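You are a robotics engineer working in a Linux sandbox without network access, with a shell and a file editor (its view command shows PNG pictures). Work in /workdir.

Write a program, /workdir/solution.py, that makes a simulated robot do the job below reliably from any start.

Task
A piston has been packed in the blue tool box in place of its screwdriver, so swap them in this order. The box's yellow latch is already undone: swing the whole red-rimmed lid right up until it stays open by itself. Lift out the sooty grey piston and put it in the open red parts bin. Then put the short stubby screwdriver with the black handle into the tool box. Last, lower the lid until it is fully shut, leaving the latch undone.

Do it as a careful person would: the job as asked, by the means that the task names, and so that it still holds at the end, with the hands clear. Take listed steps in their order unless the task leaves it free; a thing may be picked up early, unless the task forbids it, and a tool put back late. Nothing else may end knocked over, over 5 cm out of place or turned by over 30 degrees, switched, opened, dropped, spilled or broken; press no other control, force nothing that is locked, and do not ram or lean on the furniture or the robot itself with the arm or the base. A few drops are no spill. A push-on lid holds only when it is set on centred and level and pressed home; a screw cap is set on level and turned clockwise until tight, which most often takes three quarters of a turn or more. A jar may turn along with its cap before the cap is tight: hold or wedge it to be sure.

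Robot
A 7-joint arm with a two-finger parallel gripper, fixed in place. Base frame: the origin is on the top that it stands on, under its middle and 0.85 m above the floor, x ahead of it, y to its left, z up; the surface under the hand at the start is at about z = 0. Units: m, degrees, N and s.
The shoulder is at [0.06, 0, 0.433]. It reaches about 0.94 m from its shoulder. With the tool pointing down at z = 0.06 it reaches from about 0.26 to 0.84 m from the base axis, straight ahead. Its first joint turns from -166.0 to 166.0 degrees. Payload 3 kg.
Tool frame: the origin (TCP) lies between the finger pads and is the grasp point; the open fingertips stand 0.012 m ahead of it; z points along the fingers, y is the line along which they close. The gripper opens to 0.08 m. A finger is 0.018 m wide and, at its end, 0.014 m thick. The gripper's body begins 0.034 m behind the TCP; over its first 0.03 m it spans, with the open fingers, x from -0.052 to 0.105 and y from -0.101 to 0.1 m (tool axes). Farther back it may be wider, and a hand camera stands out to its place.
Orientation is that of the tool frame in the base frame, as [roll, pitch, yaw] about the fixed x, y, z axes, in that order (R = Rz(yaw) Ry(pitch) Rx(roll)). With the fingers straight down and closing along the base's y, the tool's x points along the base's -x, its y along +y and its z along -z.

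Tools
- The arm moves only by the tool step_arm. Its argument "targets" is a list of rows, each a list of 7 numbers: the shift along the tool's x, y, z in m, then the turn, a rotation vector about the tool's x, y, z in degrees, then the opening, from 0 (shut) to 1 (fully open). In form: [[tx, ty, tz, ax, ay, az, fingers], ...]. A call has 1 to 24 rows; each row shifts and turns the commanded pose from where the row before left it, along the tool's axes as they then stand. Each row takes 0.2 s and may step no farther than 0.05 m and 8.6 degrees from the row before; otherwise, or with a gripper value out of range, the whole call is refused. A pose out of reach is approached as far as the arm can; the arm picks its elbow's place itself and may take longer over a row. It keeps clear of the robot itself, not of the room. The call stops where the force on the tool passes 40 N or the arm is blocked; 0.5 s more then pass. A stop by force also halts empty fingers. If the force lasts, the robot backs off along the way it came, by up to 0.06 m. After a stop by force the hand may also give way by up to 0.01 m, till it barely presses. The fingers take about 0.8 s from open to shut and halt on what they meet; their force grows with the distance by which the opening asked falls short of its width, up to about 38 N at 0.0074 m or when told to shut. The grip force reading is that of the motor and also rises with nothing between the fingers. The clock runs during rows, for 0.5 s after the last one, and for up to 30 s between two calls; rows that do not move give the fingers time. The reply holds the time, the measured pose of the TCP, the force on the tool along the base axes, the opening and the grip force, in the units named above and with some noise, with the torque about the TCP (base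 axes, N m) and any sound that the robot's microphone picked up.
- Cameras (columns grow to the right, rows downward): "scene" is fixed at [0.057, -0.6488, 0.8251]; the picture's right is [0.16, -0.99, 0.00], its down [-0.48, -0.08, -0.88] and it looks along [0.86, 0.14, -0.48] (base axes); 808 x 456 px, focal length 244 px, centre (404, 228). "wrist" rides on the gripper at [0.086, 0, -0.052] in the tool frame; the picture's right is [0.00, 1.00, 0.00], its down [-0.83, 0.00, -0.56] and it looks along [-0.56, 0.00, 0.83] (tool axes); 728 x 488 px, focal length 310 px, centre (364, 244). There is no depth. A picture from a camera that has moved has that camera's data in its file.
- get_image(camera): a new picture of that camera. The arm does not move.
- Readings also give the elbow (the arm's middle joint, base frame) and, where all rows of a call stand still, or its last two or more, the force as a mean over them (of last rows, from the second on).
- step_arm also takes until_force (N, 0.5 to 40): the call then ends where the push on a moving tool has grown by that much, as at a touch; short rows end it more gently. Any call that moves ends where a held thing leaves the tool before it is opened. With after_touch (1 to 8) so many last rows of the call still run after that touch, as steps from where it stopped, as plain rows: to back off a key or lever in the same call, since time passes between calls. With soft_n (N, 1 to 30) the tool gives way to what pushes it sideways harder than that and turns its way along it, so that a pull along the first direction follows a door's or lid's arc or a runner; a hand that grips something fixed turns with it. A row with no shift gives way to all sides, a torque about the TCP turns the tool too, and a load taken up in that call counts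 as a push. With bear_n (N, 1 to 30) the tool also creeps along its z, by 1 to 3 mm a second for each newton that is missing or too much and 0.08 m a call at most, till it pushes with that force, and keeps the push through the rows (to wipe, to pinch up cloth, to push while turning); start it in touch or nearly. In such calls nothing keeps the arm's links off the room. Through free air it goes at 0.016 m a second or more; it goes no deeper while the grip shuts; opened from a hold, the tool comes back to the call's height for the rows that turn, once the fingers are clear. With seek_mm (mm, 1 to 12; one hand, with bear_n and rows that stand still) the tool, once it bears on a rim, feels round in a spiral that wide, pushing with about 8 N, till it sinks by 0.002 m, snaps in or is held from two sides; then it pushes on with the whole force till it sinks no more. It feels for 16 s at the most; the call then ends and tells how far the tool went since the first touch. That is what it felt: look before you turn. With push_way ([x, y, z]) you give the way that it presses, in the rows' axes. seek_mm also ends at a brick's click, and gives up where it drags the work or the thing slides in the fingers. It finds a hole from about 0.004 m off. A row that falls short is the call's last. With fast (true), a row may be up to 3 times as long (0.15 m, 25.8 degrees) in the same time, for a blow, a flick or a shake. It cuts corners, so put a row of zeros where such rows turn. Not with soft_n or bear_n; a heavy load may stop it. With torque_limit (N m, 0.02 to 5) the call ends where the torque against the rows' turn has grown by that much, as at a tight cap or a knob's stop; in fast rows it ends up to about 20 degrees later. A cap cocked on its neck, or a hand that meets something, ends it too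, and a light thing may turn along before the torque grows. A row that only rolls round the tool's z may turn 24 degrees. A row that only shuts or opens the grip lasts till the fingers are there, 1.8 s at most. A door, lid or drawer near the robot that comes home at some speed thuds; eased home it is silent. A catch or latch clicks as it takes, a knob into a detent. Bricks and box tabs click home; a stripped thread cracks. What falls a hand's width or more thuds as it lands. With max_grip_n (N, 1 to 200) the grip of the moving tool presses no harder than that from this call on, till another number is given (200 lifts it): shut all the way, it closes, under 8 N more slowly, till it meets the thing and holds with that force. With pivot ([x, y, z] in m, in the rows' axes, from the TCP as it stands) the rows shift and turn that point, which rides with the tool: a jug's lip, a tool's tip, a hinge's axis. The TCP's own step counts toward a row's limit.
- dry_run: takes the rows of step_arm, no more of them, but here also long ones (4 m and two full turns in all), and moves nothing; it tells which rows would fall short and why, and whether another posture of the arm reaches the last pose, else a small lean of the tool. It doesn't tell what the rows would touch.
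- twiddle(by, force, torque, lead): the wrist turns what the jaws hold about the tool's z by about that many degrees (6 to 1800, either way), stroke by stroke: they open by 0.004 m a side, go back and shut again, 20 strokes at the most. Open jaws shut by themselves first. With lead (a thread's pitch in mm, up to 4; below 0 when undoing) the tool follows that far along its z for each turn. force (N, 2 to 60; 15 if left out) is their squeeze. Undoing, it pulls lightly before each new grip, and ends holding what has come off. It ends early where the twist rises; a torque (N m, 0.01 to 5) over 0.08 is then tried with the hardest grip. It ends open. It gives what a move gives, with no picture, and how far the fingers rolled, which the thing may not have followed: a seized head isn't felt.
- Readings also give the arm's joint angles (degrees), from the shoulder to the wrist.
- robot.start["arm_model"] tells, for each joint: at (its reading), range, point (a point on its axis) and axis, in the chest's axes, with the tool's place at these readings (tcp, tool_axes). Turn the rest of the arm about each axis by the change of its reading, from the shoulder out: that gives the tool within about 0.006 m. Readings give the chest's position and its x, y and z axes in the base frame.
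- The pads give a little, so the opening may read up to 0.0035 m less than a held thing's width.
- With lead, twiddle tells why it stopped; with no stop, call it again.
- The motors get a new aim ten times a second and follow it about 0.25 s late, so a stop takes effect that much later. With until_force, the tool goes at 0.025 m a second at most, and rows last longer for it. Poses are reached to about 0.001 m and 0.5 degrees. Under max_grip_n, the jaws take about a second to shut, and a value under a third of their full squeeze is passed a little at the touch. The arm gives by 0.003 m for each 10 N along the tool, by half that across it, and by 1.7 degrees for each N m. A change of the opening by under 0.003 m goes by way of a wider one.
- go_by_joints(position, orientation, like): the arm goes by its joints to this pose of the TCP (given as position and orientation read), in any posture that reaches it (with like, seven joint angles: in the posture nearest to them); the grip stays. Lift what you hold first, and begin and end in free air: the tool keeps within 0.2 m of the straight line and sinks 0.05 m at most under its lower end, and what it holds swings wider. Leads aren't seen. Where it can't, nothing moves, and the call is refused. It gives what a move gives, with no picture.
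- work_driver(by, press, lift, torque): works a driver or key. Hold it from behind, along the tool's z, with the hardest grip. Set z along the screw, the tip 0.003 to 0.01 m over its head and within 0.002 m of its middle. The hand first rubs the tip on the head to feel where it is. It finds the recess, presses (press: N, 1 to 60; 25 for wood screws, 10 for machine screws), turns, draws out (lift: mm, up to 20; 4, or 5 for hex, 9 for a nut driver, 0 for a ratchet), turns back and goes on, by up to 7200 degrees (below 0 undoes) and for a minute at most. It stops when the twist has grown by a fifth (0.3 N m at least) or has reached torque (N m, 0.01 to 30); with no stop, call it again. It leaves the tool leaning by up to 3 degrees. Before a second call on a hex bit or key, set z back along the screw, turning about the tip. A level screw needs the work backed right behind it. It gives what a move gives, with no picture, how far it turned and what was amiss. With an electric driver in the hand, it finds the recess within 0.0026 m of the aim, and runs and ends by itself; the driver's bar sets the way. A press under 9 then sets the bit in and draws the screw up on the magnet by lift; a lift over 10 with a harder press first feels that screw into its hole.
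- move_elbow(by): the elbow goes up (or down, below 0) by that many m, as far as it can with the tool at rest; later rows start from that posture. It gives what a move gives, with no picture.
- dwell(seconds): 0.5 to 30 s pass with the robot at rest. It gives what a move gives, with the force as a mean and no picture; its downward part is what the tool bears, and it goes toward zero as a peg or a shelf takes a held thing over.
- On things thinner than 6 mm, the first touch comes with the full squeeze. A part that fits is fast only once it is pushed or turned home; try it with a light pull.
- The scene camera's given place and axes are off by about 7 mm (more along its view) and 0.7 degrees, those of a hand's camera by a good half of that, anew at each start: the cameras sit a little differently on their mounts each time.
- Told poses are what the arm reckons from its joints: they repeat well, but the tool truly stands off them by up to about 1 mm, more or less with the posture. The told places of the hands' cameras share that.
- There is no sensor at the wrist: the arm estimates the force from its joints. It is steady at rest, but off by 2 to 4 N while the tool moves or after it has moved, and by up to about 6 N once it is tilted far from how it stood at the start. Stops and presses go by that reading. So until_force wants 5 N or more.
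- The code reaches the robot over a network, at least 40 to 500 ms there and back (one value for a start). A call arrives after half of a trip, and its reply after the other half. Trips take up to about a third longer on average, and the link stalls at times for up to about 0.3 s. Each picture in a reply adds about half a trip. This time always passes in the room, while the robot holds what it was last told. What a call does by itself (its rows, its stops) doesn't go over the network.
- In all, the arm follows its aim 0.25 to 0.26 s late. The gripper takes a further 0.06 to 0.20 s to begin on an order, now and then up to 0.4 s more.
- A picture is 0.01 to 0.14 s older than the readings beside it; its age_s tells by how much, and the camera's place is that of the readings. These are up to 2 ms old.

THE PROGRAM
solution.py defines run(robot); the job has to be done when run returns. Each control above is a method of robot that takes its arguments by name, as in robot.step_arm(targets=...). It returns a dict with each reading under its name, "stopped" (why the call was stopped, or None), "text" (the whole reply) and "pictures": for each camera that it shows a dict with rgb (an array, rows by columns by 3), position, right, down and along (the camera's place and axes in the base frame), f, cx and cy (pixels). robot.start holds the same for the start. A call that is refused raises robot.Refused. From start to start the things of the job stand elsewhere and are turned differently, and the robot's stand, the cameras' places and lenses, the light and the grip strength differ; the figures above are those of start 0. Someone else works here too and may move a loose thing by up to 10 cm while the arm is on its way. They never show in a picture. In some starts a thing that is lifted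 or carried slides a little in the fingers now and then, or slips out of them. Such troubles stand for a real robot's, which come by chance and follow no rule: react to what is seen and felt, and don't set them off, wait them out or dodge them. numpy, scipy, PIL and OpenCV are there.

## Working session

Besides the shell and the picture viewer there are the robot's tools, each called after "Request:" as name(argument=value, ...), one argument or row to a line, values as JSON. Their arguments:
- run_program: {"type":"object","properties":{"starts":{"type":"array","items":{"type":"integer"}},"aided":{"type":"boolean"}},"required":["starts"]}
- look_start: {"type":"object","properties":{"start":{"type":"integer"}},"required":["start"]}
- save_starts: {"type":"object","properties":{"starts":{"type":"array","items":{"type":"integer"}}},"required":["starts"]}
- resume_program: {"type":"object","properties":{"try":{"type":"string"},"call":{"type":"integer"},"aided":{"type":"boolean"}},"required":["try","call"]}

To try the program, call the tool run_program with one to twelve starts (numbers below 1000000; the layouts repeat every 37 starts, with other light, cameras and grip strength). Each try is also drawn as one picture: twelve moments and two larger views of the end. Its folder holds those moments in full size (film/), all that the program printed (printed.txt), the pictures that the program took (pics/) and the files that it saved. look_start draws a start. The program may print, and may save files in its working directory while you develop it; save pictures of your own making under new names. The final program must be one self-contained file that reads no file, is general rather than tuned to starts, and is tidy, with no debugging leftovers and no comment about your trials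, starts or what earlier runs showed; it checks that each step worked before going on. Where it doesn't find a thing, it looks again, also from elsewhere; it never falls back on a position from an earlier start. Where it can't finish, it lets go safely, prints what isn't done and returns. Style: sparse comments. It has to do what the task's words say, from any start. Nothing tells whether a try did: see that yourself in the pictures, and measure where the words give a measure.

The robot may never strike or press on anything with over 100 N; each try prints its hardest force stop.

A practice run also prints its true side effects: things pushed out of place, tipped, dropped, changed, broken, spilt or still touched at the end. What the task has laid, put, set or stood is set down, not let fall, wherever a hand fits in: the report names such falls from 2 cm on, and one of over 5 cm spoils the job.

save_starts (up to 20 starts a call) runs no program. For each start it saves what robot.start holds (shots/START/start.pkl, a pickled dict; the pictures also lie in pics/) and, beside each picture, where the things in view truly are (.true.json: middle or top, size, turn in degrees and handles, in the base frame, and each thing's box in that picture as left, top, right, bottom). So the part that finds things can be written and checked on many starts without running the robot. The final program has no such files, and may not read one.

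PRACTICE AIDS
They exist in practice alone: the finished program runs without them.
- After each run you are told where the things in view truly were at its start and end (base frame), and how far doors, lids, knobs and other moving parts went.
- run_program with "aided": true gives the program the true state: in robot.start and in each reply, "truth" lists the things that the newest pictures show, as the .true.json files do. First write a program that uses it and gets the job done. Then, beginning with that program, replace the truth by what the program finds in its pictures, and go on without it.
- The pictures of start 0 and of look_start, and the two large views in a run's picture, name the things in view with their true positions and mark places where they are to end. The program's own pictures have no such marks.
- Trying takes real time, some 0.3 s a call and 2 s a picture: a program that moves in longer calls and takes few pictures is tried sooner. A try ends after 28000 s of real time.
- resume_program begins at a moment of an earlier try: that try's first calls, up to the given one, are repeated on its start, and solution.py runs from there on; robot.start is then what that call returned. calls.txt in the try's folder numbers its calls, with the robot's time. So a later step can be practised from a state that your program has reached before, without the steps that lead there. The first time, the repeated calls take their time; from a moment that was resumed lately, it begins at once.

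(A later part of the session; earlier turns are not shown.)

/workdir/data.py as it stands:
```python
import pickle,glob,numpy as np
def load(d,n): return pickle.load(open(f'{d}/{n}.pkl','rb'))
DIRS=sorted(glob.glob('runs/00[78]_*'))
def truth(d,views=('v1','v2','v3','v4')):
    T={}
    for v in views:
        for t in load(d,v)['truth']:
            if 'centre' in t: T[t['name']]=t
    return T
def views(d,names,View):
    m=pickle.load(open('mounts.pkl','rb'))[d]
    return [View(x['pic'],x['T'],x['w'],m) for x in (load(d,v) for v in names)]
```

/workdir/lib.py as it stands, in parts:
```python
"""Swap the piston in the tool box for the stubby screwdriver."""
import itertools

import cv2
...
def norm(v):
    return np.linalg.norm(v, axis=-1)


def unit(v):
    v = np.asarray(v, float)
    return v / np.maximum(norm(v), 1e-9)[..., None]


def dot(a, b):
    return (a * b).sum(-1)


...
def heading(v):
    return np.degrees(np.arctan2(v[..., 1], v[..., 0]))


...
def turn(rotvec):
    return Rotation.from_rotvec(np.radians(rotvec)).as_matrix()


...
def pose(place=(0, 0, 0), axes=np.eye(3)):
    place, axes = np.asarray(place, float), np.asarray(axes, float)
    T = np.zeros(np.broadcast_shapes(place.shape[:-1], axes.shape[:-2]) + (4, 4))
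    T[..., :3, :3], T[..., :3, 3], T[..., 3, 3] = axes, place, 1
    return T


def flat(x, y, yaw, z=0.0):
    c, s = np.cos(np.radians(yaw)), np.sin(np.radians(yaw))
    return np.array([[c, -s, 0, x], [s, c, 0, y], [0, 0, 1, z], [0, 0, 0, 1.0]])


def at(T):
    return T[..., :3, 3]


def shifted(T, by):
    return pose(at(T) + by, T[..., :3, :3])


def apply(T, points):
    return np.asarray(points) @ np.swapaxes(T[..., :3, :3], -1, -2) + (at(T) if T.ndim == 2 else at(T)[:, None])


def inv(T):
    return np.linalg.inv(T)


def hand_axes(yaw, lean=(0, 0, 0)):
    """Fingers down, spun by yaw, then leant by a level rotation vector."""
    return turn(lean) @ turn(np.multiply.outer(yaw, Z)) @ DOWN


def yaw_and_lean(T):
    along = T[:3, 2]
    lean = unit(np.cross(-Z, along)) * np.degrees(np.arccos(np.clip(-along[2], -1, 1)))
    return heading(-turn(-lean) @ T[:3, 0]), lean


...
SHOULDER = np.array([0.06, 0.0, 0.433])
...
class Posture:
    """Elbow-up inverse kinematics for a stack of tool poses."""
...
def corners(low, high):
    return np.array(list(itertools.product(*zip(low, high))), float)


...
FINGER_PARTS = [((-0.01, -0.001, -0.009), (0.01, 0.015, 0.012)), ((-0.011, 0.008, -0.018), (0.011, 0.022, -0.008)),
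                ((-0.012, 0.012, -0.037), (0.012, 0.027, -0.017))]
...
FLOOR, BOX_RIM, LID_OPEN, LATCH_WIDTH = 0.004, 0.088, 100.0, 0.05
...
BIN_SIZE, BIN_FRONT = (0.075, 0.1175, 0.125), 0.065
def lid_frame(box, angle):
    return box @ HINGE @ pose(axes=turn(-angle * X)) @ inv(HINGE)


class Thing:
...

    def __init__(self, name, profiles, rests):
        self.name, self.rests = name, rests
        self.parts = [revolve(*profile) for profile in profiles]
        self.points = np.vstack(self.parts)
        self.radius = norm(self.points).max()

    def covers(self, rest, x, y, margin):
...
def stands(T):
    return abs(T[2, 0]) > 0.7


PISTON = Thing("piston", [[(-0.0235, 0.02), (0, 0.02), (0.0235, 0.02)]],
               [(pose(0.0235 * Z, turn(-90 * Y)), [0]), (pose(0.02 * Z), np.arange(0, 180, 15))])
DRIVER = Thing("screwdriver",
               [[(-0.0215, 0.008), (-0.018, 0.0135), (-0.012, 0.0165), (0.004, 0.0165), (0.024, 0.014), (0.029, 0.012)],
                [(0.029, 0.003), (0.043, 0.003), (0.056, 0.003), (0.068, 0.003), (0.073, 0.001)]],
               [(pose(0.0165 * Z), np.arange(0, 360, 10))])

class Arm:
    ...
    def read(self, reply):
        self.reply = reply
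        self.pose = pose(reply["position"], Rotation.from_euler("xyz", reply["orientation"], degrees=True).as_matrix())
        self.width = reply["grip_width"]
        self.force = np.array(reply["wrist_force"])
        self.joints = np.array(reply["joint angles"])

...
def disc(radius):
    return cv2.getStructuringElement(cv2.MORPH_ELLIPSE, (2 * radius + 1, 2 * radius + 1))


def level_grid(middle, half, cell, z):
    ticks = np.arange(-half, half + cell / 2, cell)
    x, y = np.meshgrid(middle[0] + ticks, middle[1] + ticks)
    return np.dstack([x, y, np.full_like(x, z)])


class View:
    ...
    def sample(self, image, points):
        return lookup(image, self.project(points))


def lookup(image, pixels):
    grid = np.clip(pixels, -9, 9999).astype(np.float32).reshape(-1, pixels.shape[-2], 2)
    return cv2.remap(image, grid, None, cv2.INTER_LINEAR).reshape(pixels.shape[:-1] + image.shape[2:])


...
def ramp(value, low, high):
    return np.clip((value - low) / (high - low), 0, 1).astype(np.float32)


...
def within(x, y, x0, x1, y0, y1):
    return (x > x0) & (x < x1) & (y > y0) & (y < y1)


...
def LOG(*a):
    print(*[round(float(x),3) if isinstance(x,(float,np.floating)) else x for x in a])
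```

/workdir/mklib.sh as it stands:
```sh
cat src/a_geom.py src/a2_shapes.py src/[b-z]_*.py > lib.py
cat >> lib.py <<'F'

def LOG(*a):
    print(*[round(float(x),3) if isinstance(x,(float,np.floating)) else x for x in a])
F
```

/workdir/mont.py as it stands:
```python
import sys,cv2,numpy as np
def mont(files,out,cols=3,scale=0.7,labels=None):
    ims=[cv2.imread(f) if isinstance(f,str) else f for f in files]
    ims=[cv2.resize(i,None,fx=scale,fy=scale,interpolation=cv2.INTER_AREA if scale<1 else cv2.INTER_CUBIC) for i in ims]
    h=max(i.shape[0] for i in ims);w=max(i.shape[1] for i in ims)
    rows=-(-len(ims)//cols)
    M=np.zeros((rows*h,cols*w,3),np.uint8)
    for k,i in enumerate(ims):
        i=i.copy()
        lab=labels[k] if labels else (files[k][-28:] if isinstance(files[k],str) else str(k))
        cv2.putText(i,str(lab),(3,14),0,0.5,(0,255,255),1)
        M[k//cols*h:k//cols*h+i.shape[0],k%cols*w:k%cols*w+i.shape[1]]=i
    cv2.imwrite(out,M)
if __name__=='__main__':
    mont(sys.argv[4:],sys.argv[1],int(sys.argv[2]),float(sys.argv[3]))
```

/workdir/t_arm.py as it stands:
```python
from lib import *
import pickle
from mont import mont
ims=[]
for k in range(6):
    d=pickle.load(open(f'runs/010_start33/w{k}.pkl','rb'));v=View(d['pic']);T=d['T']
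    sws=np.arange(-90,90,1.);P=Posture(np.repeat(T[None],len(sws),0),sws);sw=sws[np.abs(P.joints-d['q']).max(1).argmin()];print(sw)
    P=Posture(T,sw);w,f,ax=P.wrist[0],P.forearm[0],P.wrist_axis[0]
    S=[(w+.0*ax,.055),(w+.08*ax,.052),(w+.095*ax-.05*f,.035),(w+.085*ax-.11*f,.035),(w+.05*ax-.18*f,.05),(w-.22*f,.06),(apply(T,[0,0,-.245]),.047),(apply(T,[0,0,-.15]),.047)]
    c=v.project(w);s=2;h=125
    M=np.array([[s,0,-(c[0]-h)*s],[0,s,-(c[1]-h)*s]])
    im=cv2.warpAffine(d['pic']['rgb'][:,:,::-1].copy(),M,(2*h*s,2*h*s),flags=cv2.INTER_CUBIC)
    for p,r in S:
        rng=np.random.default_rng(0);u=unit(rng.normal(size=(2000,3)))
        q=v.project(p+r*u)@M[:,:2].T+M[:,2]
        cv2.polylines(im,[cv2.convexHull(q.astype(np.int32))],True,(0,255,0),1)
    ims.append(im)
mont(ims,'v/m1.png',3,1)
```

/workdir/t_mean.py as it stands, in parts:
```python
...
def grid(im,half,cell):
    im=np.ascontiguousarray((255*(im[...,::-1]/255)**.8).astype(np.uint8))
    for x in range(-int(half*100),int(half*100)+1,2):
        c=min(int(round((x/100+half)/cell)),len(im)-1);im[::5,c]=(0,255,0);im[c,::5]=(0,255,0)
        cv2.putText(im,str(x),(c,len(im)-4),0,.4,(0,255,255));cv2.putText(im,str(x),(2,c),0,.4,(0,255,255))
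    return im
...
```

Request:
run_program(
  starts=[33],
  aided=true,
)

```text
start 33: the program ran to its end; ended at 41 s after 16 calls; force stops 0; side effects: none; picture: runs/010_start33/film.png
truly, at the start (base frame, m): tool box lid middle [0.45, 0.004, 0.096], turned to -0.0 degrees (shut 0.0, open 100.0); parts bin top [0.62, 0.27, 0.004], turned 0.0 degrees; stubby screwdriver middle [0.798, 0.223, 0.017], turned -158.0 degrees; yellow latch middle [0.429, -0.093, 0.102], turned to 79.8 degrees (shut 0.0, open 80.0); left red clip middle [0.474, -0.066, 0.104], turned to -0.0 degrees (shut 0.0, open 80.0); right red clip middle [0.524, -0.066, 0.104], turned to -0.0 degrees (shut 0.0, open 80.0); clear organiser cover middle [0.451, 0.004, 0.118], turned to -0.0 degrees (shut 0.0, open 85.0)
truly, at the end (base frame, m): tool box lid middle [0.45, 0.004, 0.096], turned to -0.0 degrees (shut 0.0, open 100.0); parts bin top [0.62, 0.27, 0.004], turned 0.0 degrees; stubby screwdriver middle [0.798, 0.223, 0.017], turned -158.0 degrees; yellow latch middle [0.429, -0.093, 0.102], turned to 79.8 degrees (shut 0.0, open 80.0); left red clip middle [0.474, -0.066, 0.104], turned to -0.0 degrees (shut 0.0, open 80.0); right red clip middle [0.524, -0.066, 0.104], turned to -0.0 degrees (shut 0.0, open 80.0); clear organiser cover middle [0.451, 0.004, 0.118], turned to -0.0 degrees (shut 0.0, open 85.0); blue tool box middle [0.45, 0.0, 0.044], turned 0.0 degrees
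truly, parts that move: tool box lid turns from 0 (shut) to 100 (open) degrees: -0 at the start, -0 to -0 on the way, -0 at the end; yellow latch turns from 0 (shut) to 80 (open) degrees: 79.8 at the start, 79.8 to 79.8 on the way, 79.8 at the end; left red clip turns from 0 (shut) to 80 (open) degrees: -0 at the start, -0 to -0 on the way, -0 at the end; right red clip turns from 0 (shut) to 80 (open) degrees: -0 at the start, -0 to -0 on the way, -0 at the end; clear organiser cover turns from 0 (shut) to 85 (open) degrees: -0 at the start, -0 to -0 on the way, -0 at the end
```

```bash
cd /workdir && python t_arm.py
```

```text
0.0
47.0
-46.0
-65.0
-65.0
0.0
```

View /workdir/v/m1.png

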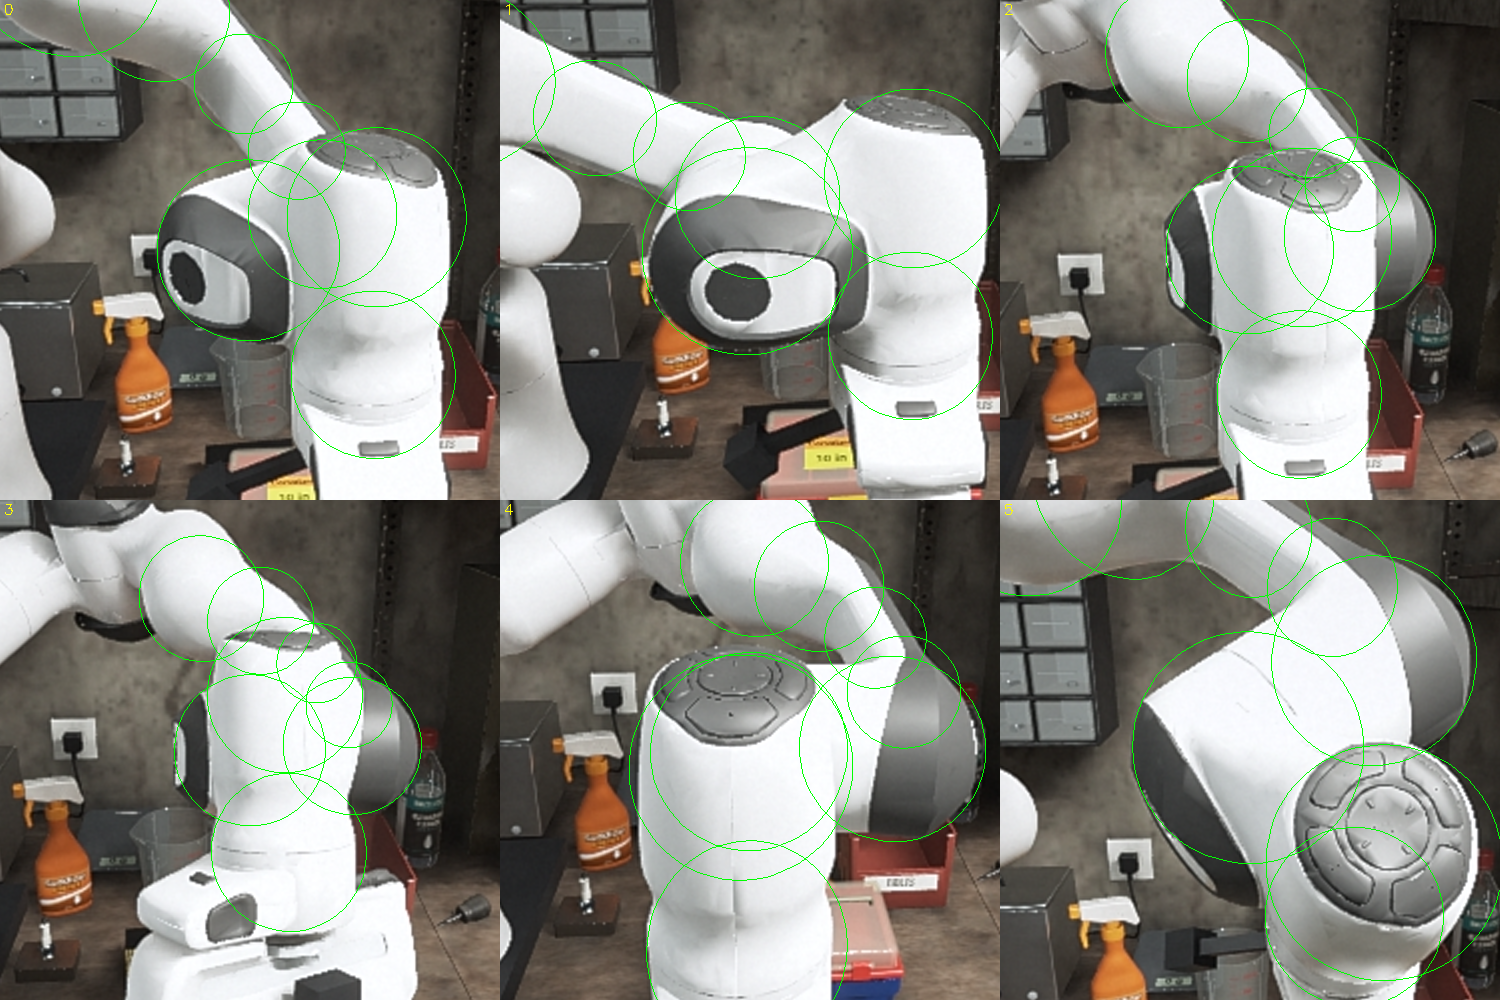

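```bash
cd /workdir
python -c "
import pickle,numpy as np
from lib import *
S=set()
for s in range(37):
    d=pickle.load(open(f'shots/{s}/start.pkl','rb'));m=d['arm_model']
    if s==30: print(m, d['chest position'], d['chest axes'])
    S.add(tuple(np.round(d['chest position'],3)))
print(S)
for z in (.018,.03,.05):
  for l in range(0,61,10):
    r=np.arange(.7,.95,.001);T=pose(np.c_[r+.06,0*r,z+0*r],hand_axes(0,[0,-l,0]));P=Posture(T)
    print(z,l,r[P.reached].max().round(3) if P.reached.any() else None,r[P.slack>0].max().round(3),P.joints[P.slack>0.004][-1].round())
"
```

```text
{'at': [-78.2, -18.79, -0.4, 145.25, -0.19, 53.49, -78.46], 'range': [[-164.0, 164.0], [-99.0, 99.0], [-164.0, 164.0], [6.0, 174.0], [-164.0, 164.0], [-33.0, 179.0], [-209.0, 119.0]], 'point': [[0.06, 0.0, 0.0], [0.06, 0.0, 0.0], [0.0392, 0.0996, 0.2992], [0.0546, 0.0231, 0.3258], [0.1258, -0.3276, 0.1639], [0.1258, -0.3276, 0.1639], [0.1434, -0.4139, 0.057]], 'axis': [[0.0, 0.0, 1.0], [0.9789, 0.2044, 0.0], [-0.0658, 0.3153, 0.9467], [0.9802, 0.198, 0.0022], [0.1605, -0.7881, -0.5943], [0.9798, 0.1999, -0.0004], [-0.0003, -0.0009, -1.0]], 'slides': [False, False, False, False, False, False, False], 'tcp': [0.1433, -0.414, -0.043], 'tool_axes': [[-1.0, 0.0001, 0.0003], [0.0001, 1.0, -0.0009], [-0.0003, -0.0009, -1.0]]} [0.0, 0.0001, 0.4331] [[1.0, 0.0004, 0.0], [-0.0004, 1.0, 0.0], [0.0, 0.0, 1.0]]
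{(np.float64(0.0), np.float64(0.0), np.float64(0.433))}
0.018 0 0.772 0.776 [ 0. 85.  0. 40.  0. 55.  0.]
0.018 10 0.801 0.805 [ 0. 87.  0. 39.  0. 44.  0.]
0.018 20 0.823 0.827 [ 0. 89.  0. 40.  0. 32.  0.]
0.018 30 0.838 0.842 [ 0. 92.  0. 39.  0. 19.  0.]
0.018 40 None 0.848 [ 0. 94.  0. 40.  0.  6.  0.]
0.018 50 None 0.788 [   0.   86.    0.   40.  180.   -5. -180.]
0.018 60 None 0.815 [   0.   87.    0.   40.  180.    7. -180.]
0.03 0 0.775 0.78 [ 0. 84.  0. 40.  0. 56.  0.]
0.03 10 0.805 0.809 [ 0. 86.  0. 39.  0. 45.  0.]
0.03 20 0.827 0.832 [ 0. 88.  0. 40.  0. 32.  0.]
0.03 30 0.843 0.847 [ 0. 91.  0. 39.  0. 20.  0.]
0.03 40 None 0.853 [ 0. 93.  0. 39.  0.  7.  0.]
0.03 50 None 0.792 [   0.   85.    0.   39.  180.   -6. -180.]
0.03 60 None 0.819 [   0.   86.    0.   40.  180.    6. -180.]
0.05 0 0.781 0.785 [ 0. 83.  0. 39.  0. 58.  0.]
0.05 10 0.811 0.815 [ 0. 84.  0. 39.  0. 47.  0.]
0.05 20 0.834 0.838 [ 0. 86.  0. 40.  0. 34.  0.]
0.05 30 0.85 0.855 [ 0. 88.  0. 40.  0. 22.  0.]
0.05 40 0.858 0.862 [ 0. 92.  0. 39.  0.  9.  0.]
0.05 50 None 0.797 [   0.   83.    0.   40.  180.   -7. -180.]
0.05 60 None 0.825 [   0.   85.    0.   39.  180.    4. -180.]
```

```bash
cd /workdir && cat > src/e_plan.py <<'F'
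# ---------------------------------------------------------------- room for the arm

def edge_points(half):
    ends = corners(-half, half)
    return np.vstack([np.linspace(a, b, int(norm(b - a) / 0.009) + 2)
                      for a, b in itertools.combinations(ends, 2) if (a != b).sum() == 1])


class Blocks:
    """A union of cuboids, each given as (frame, one corner, the opposite corner)."""

    def __init__(self, blocks):
        frames = np.array([T @ pose(np.add(a, b) / 2) for T, a, b in blocks])
        halves = np.array([np.abs(np.subtract(a, b)) / 2 for _, a, b in blocks])
        self.corners = np.vstack([apply(T, corners(-half, half)) for T, half in zip(frames, halves)])
        self.edges = np.vstack([apply(T, edge_points(half)) for T, half in zip(frames, halves)])
        self.to_local = inv(frames)[:, :3].swapaxes(0, 1).reshape(-1, 4).astype(np.float32)
        self.halves = halves.T[..., None].astype(np.float32)

    def gap(self, points):
        local = self.to_local[:, :3] @ points.reshape(-1, 3).T.astype(np.float32) + self.to_local[:, 3:]
        out = np.abs(local).reshape(*self.halves.shape[:2], -1) - self.halves
        gaps = np.sqrt((np.maximum(out, 0) ** 2).sum(0)) + np.minimum(out.max(0), 0)
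        return gaps.min(0).reshape(points.shape[:-1])


@functools.lru_cache(None)
def hand_blocks(opening):
    level = np.eye(4)
    fingers = [(flat(0, 0, yaw) @ pose(opening / 2 * Y), *part) for yaw in (0, 180) for part in FINGER_PARTS]
    return Blocks(fingers + [
        (level, (-0.023, -0.102, -0.055), (0.023, 0.102, -0.034)),
        (level, (-0.027, -0.102, -0.075), (0.027, 0.102, -0.055)),
        (level, (-0.032, -0.102, -0.105), (0.032, 0.102, -0.075)),
        (level, (-0.03, -0.092, -0.14), (0.03, 0.0, -0.105)),
        (level, (-0.053, -0.017, -0.083), (-0.02, 0.017, -0.047)),
        (pose((0.093, 0, -0.068), turn(-34 * Y)), (-0.0135, -0.0135, -0.0135), (0.0135, 0.0135, 0.0135)),
        (pose((0.053, 0, -0.079), turn(-23.5 * Y)), (-0.03, -0.007, -0.013), (0.03, 0.007, 0.0))])


def box_blocks(box, lid_angle):
    lid = lid_frame(box, lid_angle)
    walls = [(box @ flat(0, 0.004, yaw) @ pose((0, out, BOX_RIM), turn(-6 * X)), (-long, -0.006, -BOX_RIM), (long, 0, 0))
             for yaw, out, long in ((0, 0.067, 0.121), (90, 0.121, 0.067), (180, 0.067, 0.121), (270, 0.121, 0.067))]
    return walls + [(lid, (-0.126, -0.08, 0.086), (0.126, 0.073, 0.135)), (lid, (-0.05, -0.121, 0.092), (0.008, -0.066, 0.113))]


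def bin_blocks(T):
    w, n, h = BIN_SIZE
    blocks = [(T, (-w, -n, 0), (w, 0.004 - n, BIN_FRONT)), (T, (-w, n - 0.004, 0), (w, n, h)),
              (T, (-w, 0.102, 0), (w, n, 0.112))]
    for side in (1, -1):
        blocks += [(T, (side * w, -n, 0), (side * (w - 0.004), n, h)), (T, (side * w, -n, 0), (side * 0.062, 0.004 - n, h))]
    return blocks


def in_box(box, points, margin=0.0):
    x, y, _ = np.moveaxis(apply(inv(box), points), -1, 0)
    return within(x, y, -0.115 - margin, 0.115 + margin, -0.058 - margin, 0.065 + margin)


def in_bin(T, points, margin=0.0):
    return (np.abs(apply(inv(T), points))[..., :2] < np.add(BIN_SIZE[:2], margin)).all(-1)


# Balls round the wrist and forearm: offsets along the wrist's axis and the forearm, and the radius.
WRIST_BALLS = np.array([(0, 0, 0.056), (0.04, 0, 0.054), (0.08, 0, 0.053), (0.088, -0.05, 0.04), (0.08, -0.11, 0.04),
                        (0.03, -0.07, 0.05), (0.02, -0.14, 0.055), (0.05, -0.18, 0.05), (0, -0.22, 0.06)])
FLANGE_BALLS = np.array([(-0.125, 0.048), (-0.16, 0.048), (-0.2, 0.048), (-0.25, 0.05)])
BALL_RADII = np.concatenate([WRIST_BALLS[:, 2], FLANGE_BALLS[:, 1]])


class Clutter:
    """How high unknown things may stand: space is free where bare bench was seen through it."""
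    CELL, HALF = 0.01, 0.7

    def __init__(self, middle):
        self.grid = level_grid(middle, self.HALF, self.CELL, 0.0)
        self.heights = np.full(self.grid.shape[:2], 0.26, np.float32)

    def carve(self, view, bare):
        bare = cv2.erode(cv2.morphologyEx(bare * view.clear, cv2.MORPH_CLOSE, disc(2)), disc(3))
        for z in np.arange(0, 0.26, 0.02):
            free = view.sample(bare, self.grid + z * Z) > 0.9
            self.heights[free] = np.minimum(self.heights[free], z)

    def pixels(self, points):
        return (points - self.grid[0, 0])[..., :2] / self.CELL


class Room:
    """The obstacles at one moment, and what it costs to put the tool among them."""
    UNFIT = 50.0

    def __init__(self, box, lid_angle, parts_bin, clutter, places):
        self.box, self.bin, self.clutter = box, parts_bin, clutter
        self.solid = Blocks(box_blocks(box, lid_angle) + bin_blocks(parts_bin))
        self.loose = np.vstack([apply(T, thing.points) for thing, T in places.items()] + [-Z])
        self.edges = self.solid.edges[self.solid.edges[:, 2] > 0.02]
        known = in_box(box, clutter.grid, 0.03) | in_bin(parts_bin, clutter.grid, 0.02)
        for T in places.values():
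            known |= norm(clutter.grid - at(T)) < 0.05
        self.heights = clutter.heights * ~known

    def floor(self, points):
        return FLOOR * (in_box(self.box, points) | in_bin(self.bin, points))

    def check(self, poses, swivel, opening, held=None):
        """For each pose: the posture, the gaps left at several parts, and how far it dips into unseen space."""
        posture, hand = Posture(poses, swivel), hand_blocks(round(opening, 3))
        balls = np.hstack([
            posture.wrist[:, None] + WRIST_BALLS[:, :2] @ np.stack([posture.wrist_axis, posture.forearm], 1),
            apply(poses, np.outer(FLANGE_BALLS[:, 0], Z))])
        tips = apply(poses, hand.corners)
        gaps = [self.solid.gap(tips).min(1), (self.solid.gap(balls) - BALL_RADII).min(1) - 0.008,
                2 * (tips[..., 2].min(1) - self.floor(at(poses))) + 0.001]
        for points in (self.edges, self.loose):
            local = apply(inv(poses), points)
            near = (np.abs(local - (0.028, 0, -0.064)) < (0.115, 0.135, 0.11)).all(-1)
            gap = np.full(near.shape, 0.03)
            if near.any():
                gap[near] = hand.gap(local[near])
            gaps.append(gap.min(1))
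        if held is not None:
            load = apply(poses, held[::3])
            gaps.append(self.solid.gap(load).min(1) + 0.002)
            tips = np.hstack([tips, load])
        lowest = np.hstack([tips, balls - np.outer(BALL_RADII, Z)])
        dip = ramp(lookup(self.heights, self.clutter.pixels(lowest)) - lowest[..., 2], 0, 0.03)
        return posture, np.stack(gaps, 1), (dip * np.exp(-lowest[..., 2] / 0.12)).sum(1)

    def cost(self, poses, swivel, opening, held=None, margin=0.008, least=0.002):
        posture, gaps, dip = self.check(poses, swivel, opening, held)
        strain = (np.maximum(0, 0.008 - posture.slack) / 0.004 + np.maximum(0, 10 - posture.joint_room) / 5
                  + np.maximum(0, 14 - posture.joints[:, 5]) / 5)
        unfit = ~posture.reached | (gaps.min(1) < least)
        return 4 * (np.maximum(0, 1 - gaps / margin) ** 2).sum(1) + strain**2 + 0.3 * dip + self.UNFIT * unfit

    def visit_cost(self, poses, swivel, opening, held=None):
        """The cost of going down to each pose and coming away again."""
        back = poses @ BACK_OFF
        above = Posture(shifted(back, 0.12 * Z))
        costs = [self.cost(T, swivel, opening, held) for T in (poses, back, shifted(back, 0.035 * Z))]
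        return np.max(costs, 0) + self.UNFIT * ~above.reached + 0.15 * (swivel != 0) + (swivel / 60) ** 2


# ---------------------------------------------------------------- choosing poses

BACK_OFF = pose(-0.018 * Z)
Plan = collections.namedtuple("Plan", "pose swivel cost")


def search(cost, poses, spread=(0.012, 12, 20)):
    """Improves each pose at random, with the elbow's swivel, and keeps the best; None if none is fit."""
    random, (reach, twist, swing), tries = np.random.default_rng(0), spread, 30
    swivels = np.zeros(len(poses))
    for scale in np.geomspace(1, 0.06, 22):
        steps = random.normal(size=(len(poses) * tries, 7)) * scale
        steps *= random.random(steps.shape) < 0.6
        steps[::tries] = 0
        poses, swivels = np.repeat(poses, tries, 0), np.repeat(swivels, tries) + swing * steps[:, 6]
        poses = pose(at(poses) + reach * steps[:, :3], poses[:, :3, :3] @ turn(twist * steps[:, 3:6]))
        swivels = np.clip(swivels, -55, 55) * (np.abs(swivels) > 6)
        costs = cost(poses, swivels)
        best = costs.reshape(-1, tries).argmin(1) + np.arange(0, len(costs), tries)
        best = best[costs[best].argsort()][:max(2, int(0.8 * len(best)))]
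        poses, swivels, costs = poses[best], swivels[best], costs[best]
        tries = max(30, 200 // len(best))
    LOG('  search', costs[0], swivels[0], *at(poses[0]), yaw_and_lean(poses[0])[0], *yaw_and_lean(poses[0])[1][:2])
    return Plan(poses[0], swivels[0], costs[0]) if costs[0] < Room.UNFIT else None


def slant(sine):
    return np.degrees(np.arcsin(np.clip(sine, -1, 1)))


def beyond(value, low, high, scale):
    """A cost that rules out values outside their bounds and slopes back toward them."""
    excess = np.maximum(low - value, value - high) / scale
    return np.where(excess > 0, Room.UNFIT + 10 * excess, 0)


def seeds(places, yaws):
    """Poses at these places, leant outward as far as the reach asks."""
    found = []
    for place, yaw in itertools.product(places, yaws):
        out = (place - SHOULDER) * [1, 1, 0]
        found.append(pose(place, hand_axes(yaw, np.cross(unit(out), Z) * np.clip(400 * (norm(out) - 0.765), 0, 32))))
    return np.array(found)


def plan_grip(room, thing, place, opening, along=0.0):
    """A grip across the thing, `along` its axis from its origin, with the screwdriver's tip away from the camera."""
    upright = stands(place)
    low, high = (0.005, 0.028) if upright else thing.grip_span

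    def cost(poses, swivel):
        local = inv(poses) @ place
        axis = local[:, :3, 0]
        slide = -dot(at(local), axis)
        off = at(local) + slide[:, None] * axis
        askew, pitch = slant(axis[:, 1]), slant(axis[:, 0] if upright else axis[:, 2])
        total = ((off / (0.003, 0.004, 0.004)) ** 2).sum(1) + ((slide - along) / 0.007) ** 2
        total += (askew / 12) ** 2 + (pitch / 15) ** 2 + 2.0 * (thing is DRIVER) * (axis[:, 0] > 0)
        total += beyond(slide, low, high, 0.003) + beyond(norm(off[:, ::2]), 0, 0.008, 0.003) + beyond(askew, -32, 32, 10)
        return total + room.visit_cost(poses, swivel, opening)

    yaw = heading(room.box[:3, 0] if upright else place[:3, 0])
    yaws = yaw + (np.arange(0, 360, 30) if upright else np.add.outer([0, 180], [-20, 0, 0, 20]).ravel())
    return search(cost, seeds([apply(place, along * X) + 0.002 * Z], yaws), (0.006, 12, 20))


def fall(thing, places, floor):
    """How far the thing's middle would sink if it were let go at these places."""
    return apply(places, [thing.middle])[:, 0, 2] - floor - thing.rests[0][0][2, 3]


def plan_release(room, thing, hold, opening, places, yaws, wish):
    """A pose that sets the held thing down gently; `wish` gives the cost of where it ends."""
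    held = apply(hold, thing.points)

    def cost(poses, swivel):
        floor = room.floor(at(poses))
        gap = apply(poses, held)[..., 2].min(1) - floor
        drop = fall(thing, poses @ hold, floor)
        total = (np.abs(gap) + drop) / 0.012 + 4 * ramp(drop, 0.012, 0.02)
        total += beyond(gap, -0.001, 1, 0.003) + beyond(drop, -1, 0.046, 0.01)
        return total + wish(poses @ hold) + room.visit_cost(poses, swivel, opening, held)

    return search(cost, seeds(np.asarray(places) + (held[:, 2].max() + 0.008) * Z, yaws))


F
python - <<'F'
import re
p='/workdir/src/a_geom.py';s=open(p).read()
s=s.replace("import itertools\n","import collections\nimport functools\nimport itertools\n");open(p,'w').write(s)
p='/workdir/src/a2_shapes.py';s=open(p).read()
s=s.replace("""profiles, rests):
        self.name, self.rests = name, rests
""","""profiles, rests, grip_span):
        self.name, self.rests, self.grip_span = name, rests, grip_span
""").replace("""        self.radius = norm(self.points).max()
""","""        self.middle = (self.points.min(0) + self.points.max(0)) / 2
        self.radius, self.width = norm(self.points).max(), np.ptp(self.points[:, 1])
""").replace("np.arange(0, 180, 15))])","np.arange(0, 180, 15))], (-0.012, 0.012))").replace("np.arange(0, 360, 10))])","np.arange(0, 360, 10))], (-0.01, 0.022))")
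open(p,'w').write(s)
F
cat > t_plan.py <<'F'
from lib import *
import lib,time,json,sys,pickle,os
from data import *
lib.LOG=lambda *a:None
def layouts():
    L={}
    for s in range(37):
        T={}
        for c in('scene','wrist'):
            for t in json.load(open(f'shots/{s}/pics/000_{c}.true.json'))['things']: T[t['name']]=t
        for d in DIRS:
            if int(d[-2:])%37==s: T.update(truth(d))
        l=T['tool box lid'];b=T.get('parts bin');sd=T.get('stubby screwdriver')
        B=flat(*l['centre'][:2],heading(-np.array(l['axis'])))@flat(0,-.004,0)
        L[s]=B,(flat(*b.get('top',b.get('centre'))[:2],b['yaw']) if b else None),(flat(*sd['handles'][0][:2],sd['yaw'],.0165) if sd else None)
    return L
def show(p,room,op,held=None):
    if p is None: return 'NONE'
    y,l=yaw_and_lean(p.pose);g=room.check(p.pose[None],p.swivel,op,held)[1][0]
    return 'c%.1f sw%.0f yaw%.0f lean(%.0f %.0f) gap%.0f'%(p.cost,p.swivel,y,l[0],l[1],g.min()*1000)
if __name__=='__main__':
  for s,(B,N,S) in layouts().items():
    cl=Clutter(at(B));cl.heights[:]=0;t=time.time()
    if sys.argv[1]=='sd' and S is not None:
        room=Room(B,100,B@flat(.17,.27,0) if N is None else N,cl,{DRIVER:S})
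        p=plan_grip(room,DRIVER,S,.06);o=''
        if p: 
            h=inv(p.pose)@S;o='%s askew%.0f pitch%.0f %s'%((at(h)*1000).round(),slant(h[1,0]),slant(h[2,0]),'FLIP'*int(h[0,0]>0))
        print(s,'r%.3f'%norm((at(S)-SHOULDER)[:2]),show(p,room,.06),o,'%.1fs'%(time.time()-t))
    if sys.argv[1]=='bin' and N is not None:
        room=Room(B,100,N,cl,{});hold=pose([0,0,.017],turn(90*Y))
        p=plan_release(room,PISTON,hold,.054,apply(N,[[x,y,0] for x in(-.03,.03) for y in(-.04,-.006)]+[[0,.07,0],[0,-.08,0]]),heading(N[:3,0])+np.arange(0,360,90),lambda P:50*~in_bin(N,at(P),-.02))
        print(s,'r%.3f'%norm((at(N)-SHOULDER)[:2]),show(p,room,.054),p and ((apply(inv(N),at(p.pose@hold))*1000).round(),(fall(PISTON,(p.pose@hold)[None],.004)*1000).round()),'%.1fs'%(time.time()-t))
    if sys.argv[1]=='box' and s in(0,1,2,30):
        room=Room(B,100,B@flat(.17,.27,0),cl,{})
        for pitch,sl in((0,0),(-10,0),(10,0),(-25,0),(0,.008),(180,0)):
            hold=pose([0,0,.001],turn((180+pitch)*Y))@pose([-sl,0,0])
            p=plan_release(room,DRIVER,hold,.05,apply(B,[[0,y,0] for y in(-.022,0,.022)]),heading(B[:3,0])+np.array([80,90,100]),lambda P:50*~in_box(B,at(P),-.02))
            print(s,pitch,sl,round(slant(hold[2,0])),show(p,room,.05,apply(hold,DRIVER.points)),p and ((apply(inv(B),at(p.pose@hold))*1000).round(),(fall(DRIVER,(p.pose@hold)[None],.004)*1000).round()))
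        for P in (flat(0,-.006,0,.004)@PISTON.rests[0][0],flat(.06,.02,0,.004)@PISTON.rests[0][0],flat(-.05,0,40,.024),flat(.03,.02,80,.024),flat(0,0,0,.024)):
            room=Room(B,100,B@flat(.17,.27,0),cl,{PISTON:B@P})
            p=plan_grip(room,PISTON,B@P,.062,.017*stands(P));print('  piston',at(P),show(p,room,.062),p and apply(inv(B),at(p.pose)).round(3))
F
sh mklib.sh; export OMP_NUM_THREADS=1; (python t_plan.py sd > v/sd.txt 2>&1 &  python t_plan.py bin > v/bin.txt 2>&1; wait); cat v/sd.txt v/bin.txt
```

```text
0 r0.837 NONE  3.3s
1 r0.757 c0.3 sw0 yaw-97 lean(8 0) gap8 [0. 0. 1.] askew-0 pitch-8  3.0s
2 r0.761 NONE  3.3s
3 r0.754 c0.0 sw0 yaw113 lean(-0 0) gap9 [-0. -0.  0.] askew0 pitch0  2.3s
4 r0.840 c5.8 sw0 yaw157 lean(-10 -27) gap7 [5. 0. 6.] askew-7 pitch-28  2.4s
5 r0.806 c1.7 sw0 yaw41 lean(9 -13) gap7 [-1. -1.  3.] askew4 pitch15  2.7s
6 r0.793 c0.3 sw0 yaw169 lean(-1 -8) gap8 [0. 0. 1.] askew-0 pitch-8  3.3s
7 r0.726 c1.2 sw-14 yaw-92 lean(14 0) gap7 [-0.  0.  1.] askew-1 pitch-14  2.9s
8 r0.691 c0.0 sw0 yaw131 lean(0 -0) gap10 [ 0. -0. -0.] askew-0 pitch0  1.9s
9 r0.804 c1.1 sw0 yaw31 lean(6 -12) gap7 [-1. -0.  2.] askew3 pitch14  2.0s
10 r0.818 c6.2 sw0 yaw122 lean(-11 -17) gap5 [ 1. -1.  7.] askew-13 pitch-16  1.8s
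11 r0.818 c2.7 sw11 yaw-165 lean(4 -18) gap7 [2. 0. 3.] askew10 pitch-18  1.7s
12 r0.854 c19.1 sw20 yaw162 lean(-2 -32) gap5 [11.  2. 14.] askew-23 pitch-25  1.9s
13 r0.771 c0.8 sw0 yaw8 lean(0 -3) gap6 [ 1. -0. -1.] askew2 pitch3  2.3s
14 r0.823 c17.3 sw0 yaw68 lean(17 -18) gap2 [ 5. -5.  7.] askew-30 pitch-15 FLIP 1.9s
15 r0.781 c0.3 sw0 yaw101 lean(0 -4) gap7 [ 0. -0.  2.] askew-0 pitch-0  2.2s
16 r0.805 c9.8 sw27 yaw-109 lean(36 -14) gap6 [2. 1. 6.] askew14 pitch-37  2.4s
17 r0.793 c2.5 sw0 yaw-7 lean(7 -7) gap6 [-2. -0.  6.] askew-2 pitch6  1.9s
18 r0.850 NONE  3.8s
19 r0.834 c6.9 sw0 yaw-149 lean(18 -31) gap7 [2. 1. 5.] askew1 pitch-36  3.0s
20 r0.758 c0.0 sw0 yaw101 lean(-0 -1) gap8 [-0.  0. -0.] askew-0 pitch-0  2.2s
21 r0.821 c5.3 sw0 yaw26 lean(9 -21) gap7 [-2. -1.  3.] askew-6 pitch-22 FLIP 2.1s
22 r0.824 c8.3 sw0 yaw124 lean(-6 -18) gap3 [ 1. -1.  8.] askew-14 pitch-12  2.4s
23 r0.858 c23.6 sw28 yaw-180 lean(8 -29) gap4 [16.  4. 17.] askew-20 pitch-25  2.4s
24 r0.757 c0.0 sw0 yaw175 lean(0 -0) gap10 [ 0. -0. -0.] askew0 pitch-0  2.4s
25 r0.826 c2.6 sw0 yaw167 lean(-5 -21) gap7 [2. 0. 3.] askew-2 pitch-22  2.5s
26 r0.673 c1.8 sw0 yaw-23 lean(7 17) gap7 [-0.  0.  2.] askew1 pitch-19  3.8s
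27 r0.775 c3.3 sw0 yaw59 lean(19 -6) gap6 [1. 0. 4.] askew-8 pitch18  2.5s
28 r0.646 c2.6 sw17 yaw0 lean(7 4) gap6 [2. 2. 4.] askew5 pitch-4  3.9s
29 r0.680 c4.9 sw-55 yaw7 lean(-8 -2) gap5 [-3. -1.  4.] askew-0 pitch-1 FLIP 4.1s
30 r0.865 NONE  2.6s
31 r0.818 c4.8 sw0 yaw-133 lean(16 -19) gap6 [1. 1. 5.] askew9 pitch-24  2.6s
32 r0.799 c1.8 sw0 yaw-114 lean(14 -9) gap7 [1. 1. 3.] askew-1 pitch-16  2.6s
33 r0.797 c0.5 sw0 yaw-158 lean(3 -9) gap8 [ 1. -0.  1.] askew0 pitch-10  2.6s
34 r0.833 c4.4 sw0 yaw-21 lean(-7 -23) gap7 [-3.  0.  5.] askew-7 pitch24  2.4s
35 r0.683 c3.9 sw-23 yaw-6 lean(6 20) gap6 [-0. -0.  4.] askew8 pitch-19  15.8s
36 r0.724 c9.8 sw19 yaw-30 lean(14 13) gap6 [ 3. -2.  6.] askew29 pitch-13  3.3s
0 r0.737 c0.2 sw-0 yaw90 lean(-8 1) gap8 (array([ 39., -20.,  30.]), array([2.])) 5.2s
1 r0.787 c0.3 sw0 yaw105 lean(-12 -1) gap8 (array([ 31., -20.,  31.]), array([3.])) 3.6s
2 r0.760 c0.2 sw0 yaw177 lean(-1 -7) gap8 (array([ 39., -17.,  30.]), array([2.])) 3.5s
5 r0.715 c0.2 sw-0 yaw85 lean(-7 2) gap8 (array([ 39., -15.,  30.]), array([2.])) 3.3s
6 r0.645 c0.6 sw0 yaw83 lean(-23 18) gap8 (array([ 34., -57.,  34.]), array([7.])) 4.0s
12 r0.799 c8.2 sw0 yaw94 lean(16 -9) gap7 (array([ -2., -20.,  55.]), array([27.])) 3.6s
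13 r0.639 c0.2 sw-0 yaw5 lean(1 8) gap8 (array([ 39., -33.,  30.]), array([2.])) 2.5s
14 r0.785 c0.3 sw0 yaw-65 lean(10 -5) gap7 (array([ 39., -23.,  31.]), array([3.])) 2.7s
15 r0.662 c0.3 sw0 yaw-3 lean(-1 13) gap8 (array([-29., -29.,  31.]), array([4.])) 2.9s
16 r0.713 c0.2 sw-0 yaw2 lean(-1 7) gap8 (array([-38., -12.,  30.]), array([2.])) 3.1s
18 r0.637 c0.4 sw-0 yaw-16 lean(2 20) gap8 (array([-33., -15.,  33.]), array([5.])) 3.2s
19 r0.713 c0.2 sw-0 yaw2 lean(-1 7) gap8 (array([-38., -12.,  30.]), array([2.])) 2.9s
20 r0.713 c0.2 sw-0 yaw2 lean(-1 7) gap8 (array([-38., -12.,  30.]), array([2.])) 3.0s
21 r0.705 c0.2 sw-0 yaw131 lean(-6 -5) gap8 (array([ 39., -12.,  30.]), array([3.])) 3.5s
22 r0.658 c0.4 sw0 yaw-66 lean(5 15) gap8 (array([-39., -33.,  32.]), array([5.])) 4.5s
24 r0.857 NONE None 3.6s
27 r0.713 c0.2 sw-0 yaw2 lean(-1 7) gap8 (array([-38., -12.,  30.]), array([2.])) 4.0s
28 r0.721 c0.5 sw0 yaw17 lean(-9 19) gap8 (array([-29., -25.,  32.]), array([5.])) 3.9s
29 r0.814 c1.3 sw-0 yaw-4 lean(6 3) gap7 (array([-29., -48.,  35.]), array([8.])) 3.7s
30 r0.792 c0.2 sw0 yaw-146 lean(6 -6) gap8 (array([-39., -39.,  30.]), array([3.])) 3.5s
33 r0.622 c0.2 sw-0 yaw3 lean(1 8) gap8 (array([-39.,  -8.,  30.]), array([3.])) 3.9s
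34 r0.774 c0.3 sw0 yaw-76 lean(10 -2) gap8 (array([ 39., -17.,  30.]), array([3.])) 3.7s
36 r0.714 c0.2 sw0 yaw-177 lean(1 -7) gap8 (array([-39., -16.,  30.]), array([2.])) 3.6s
```

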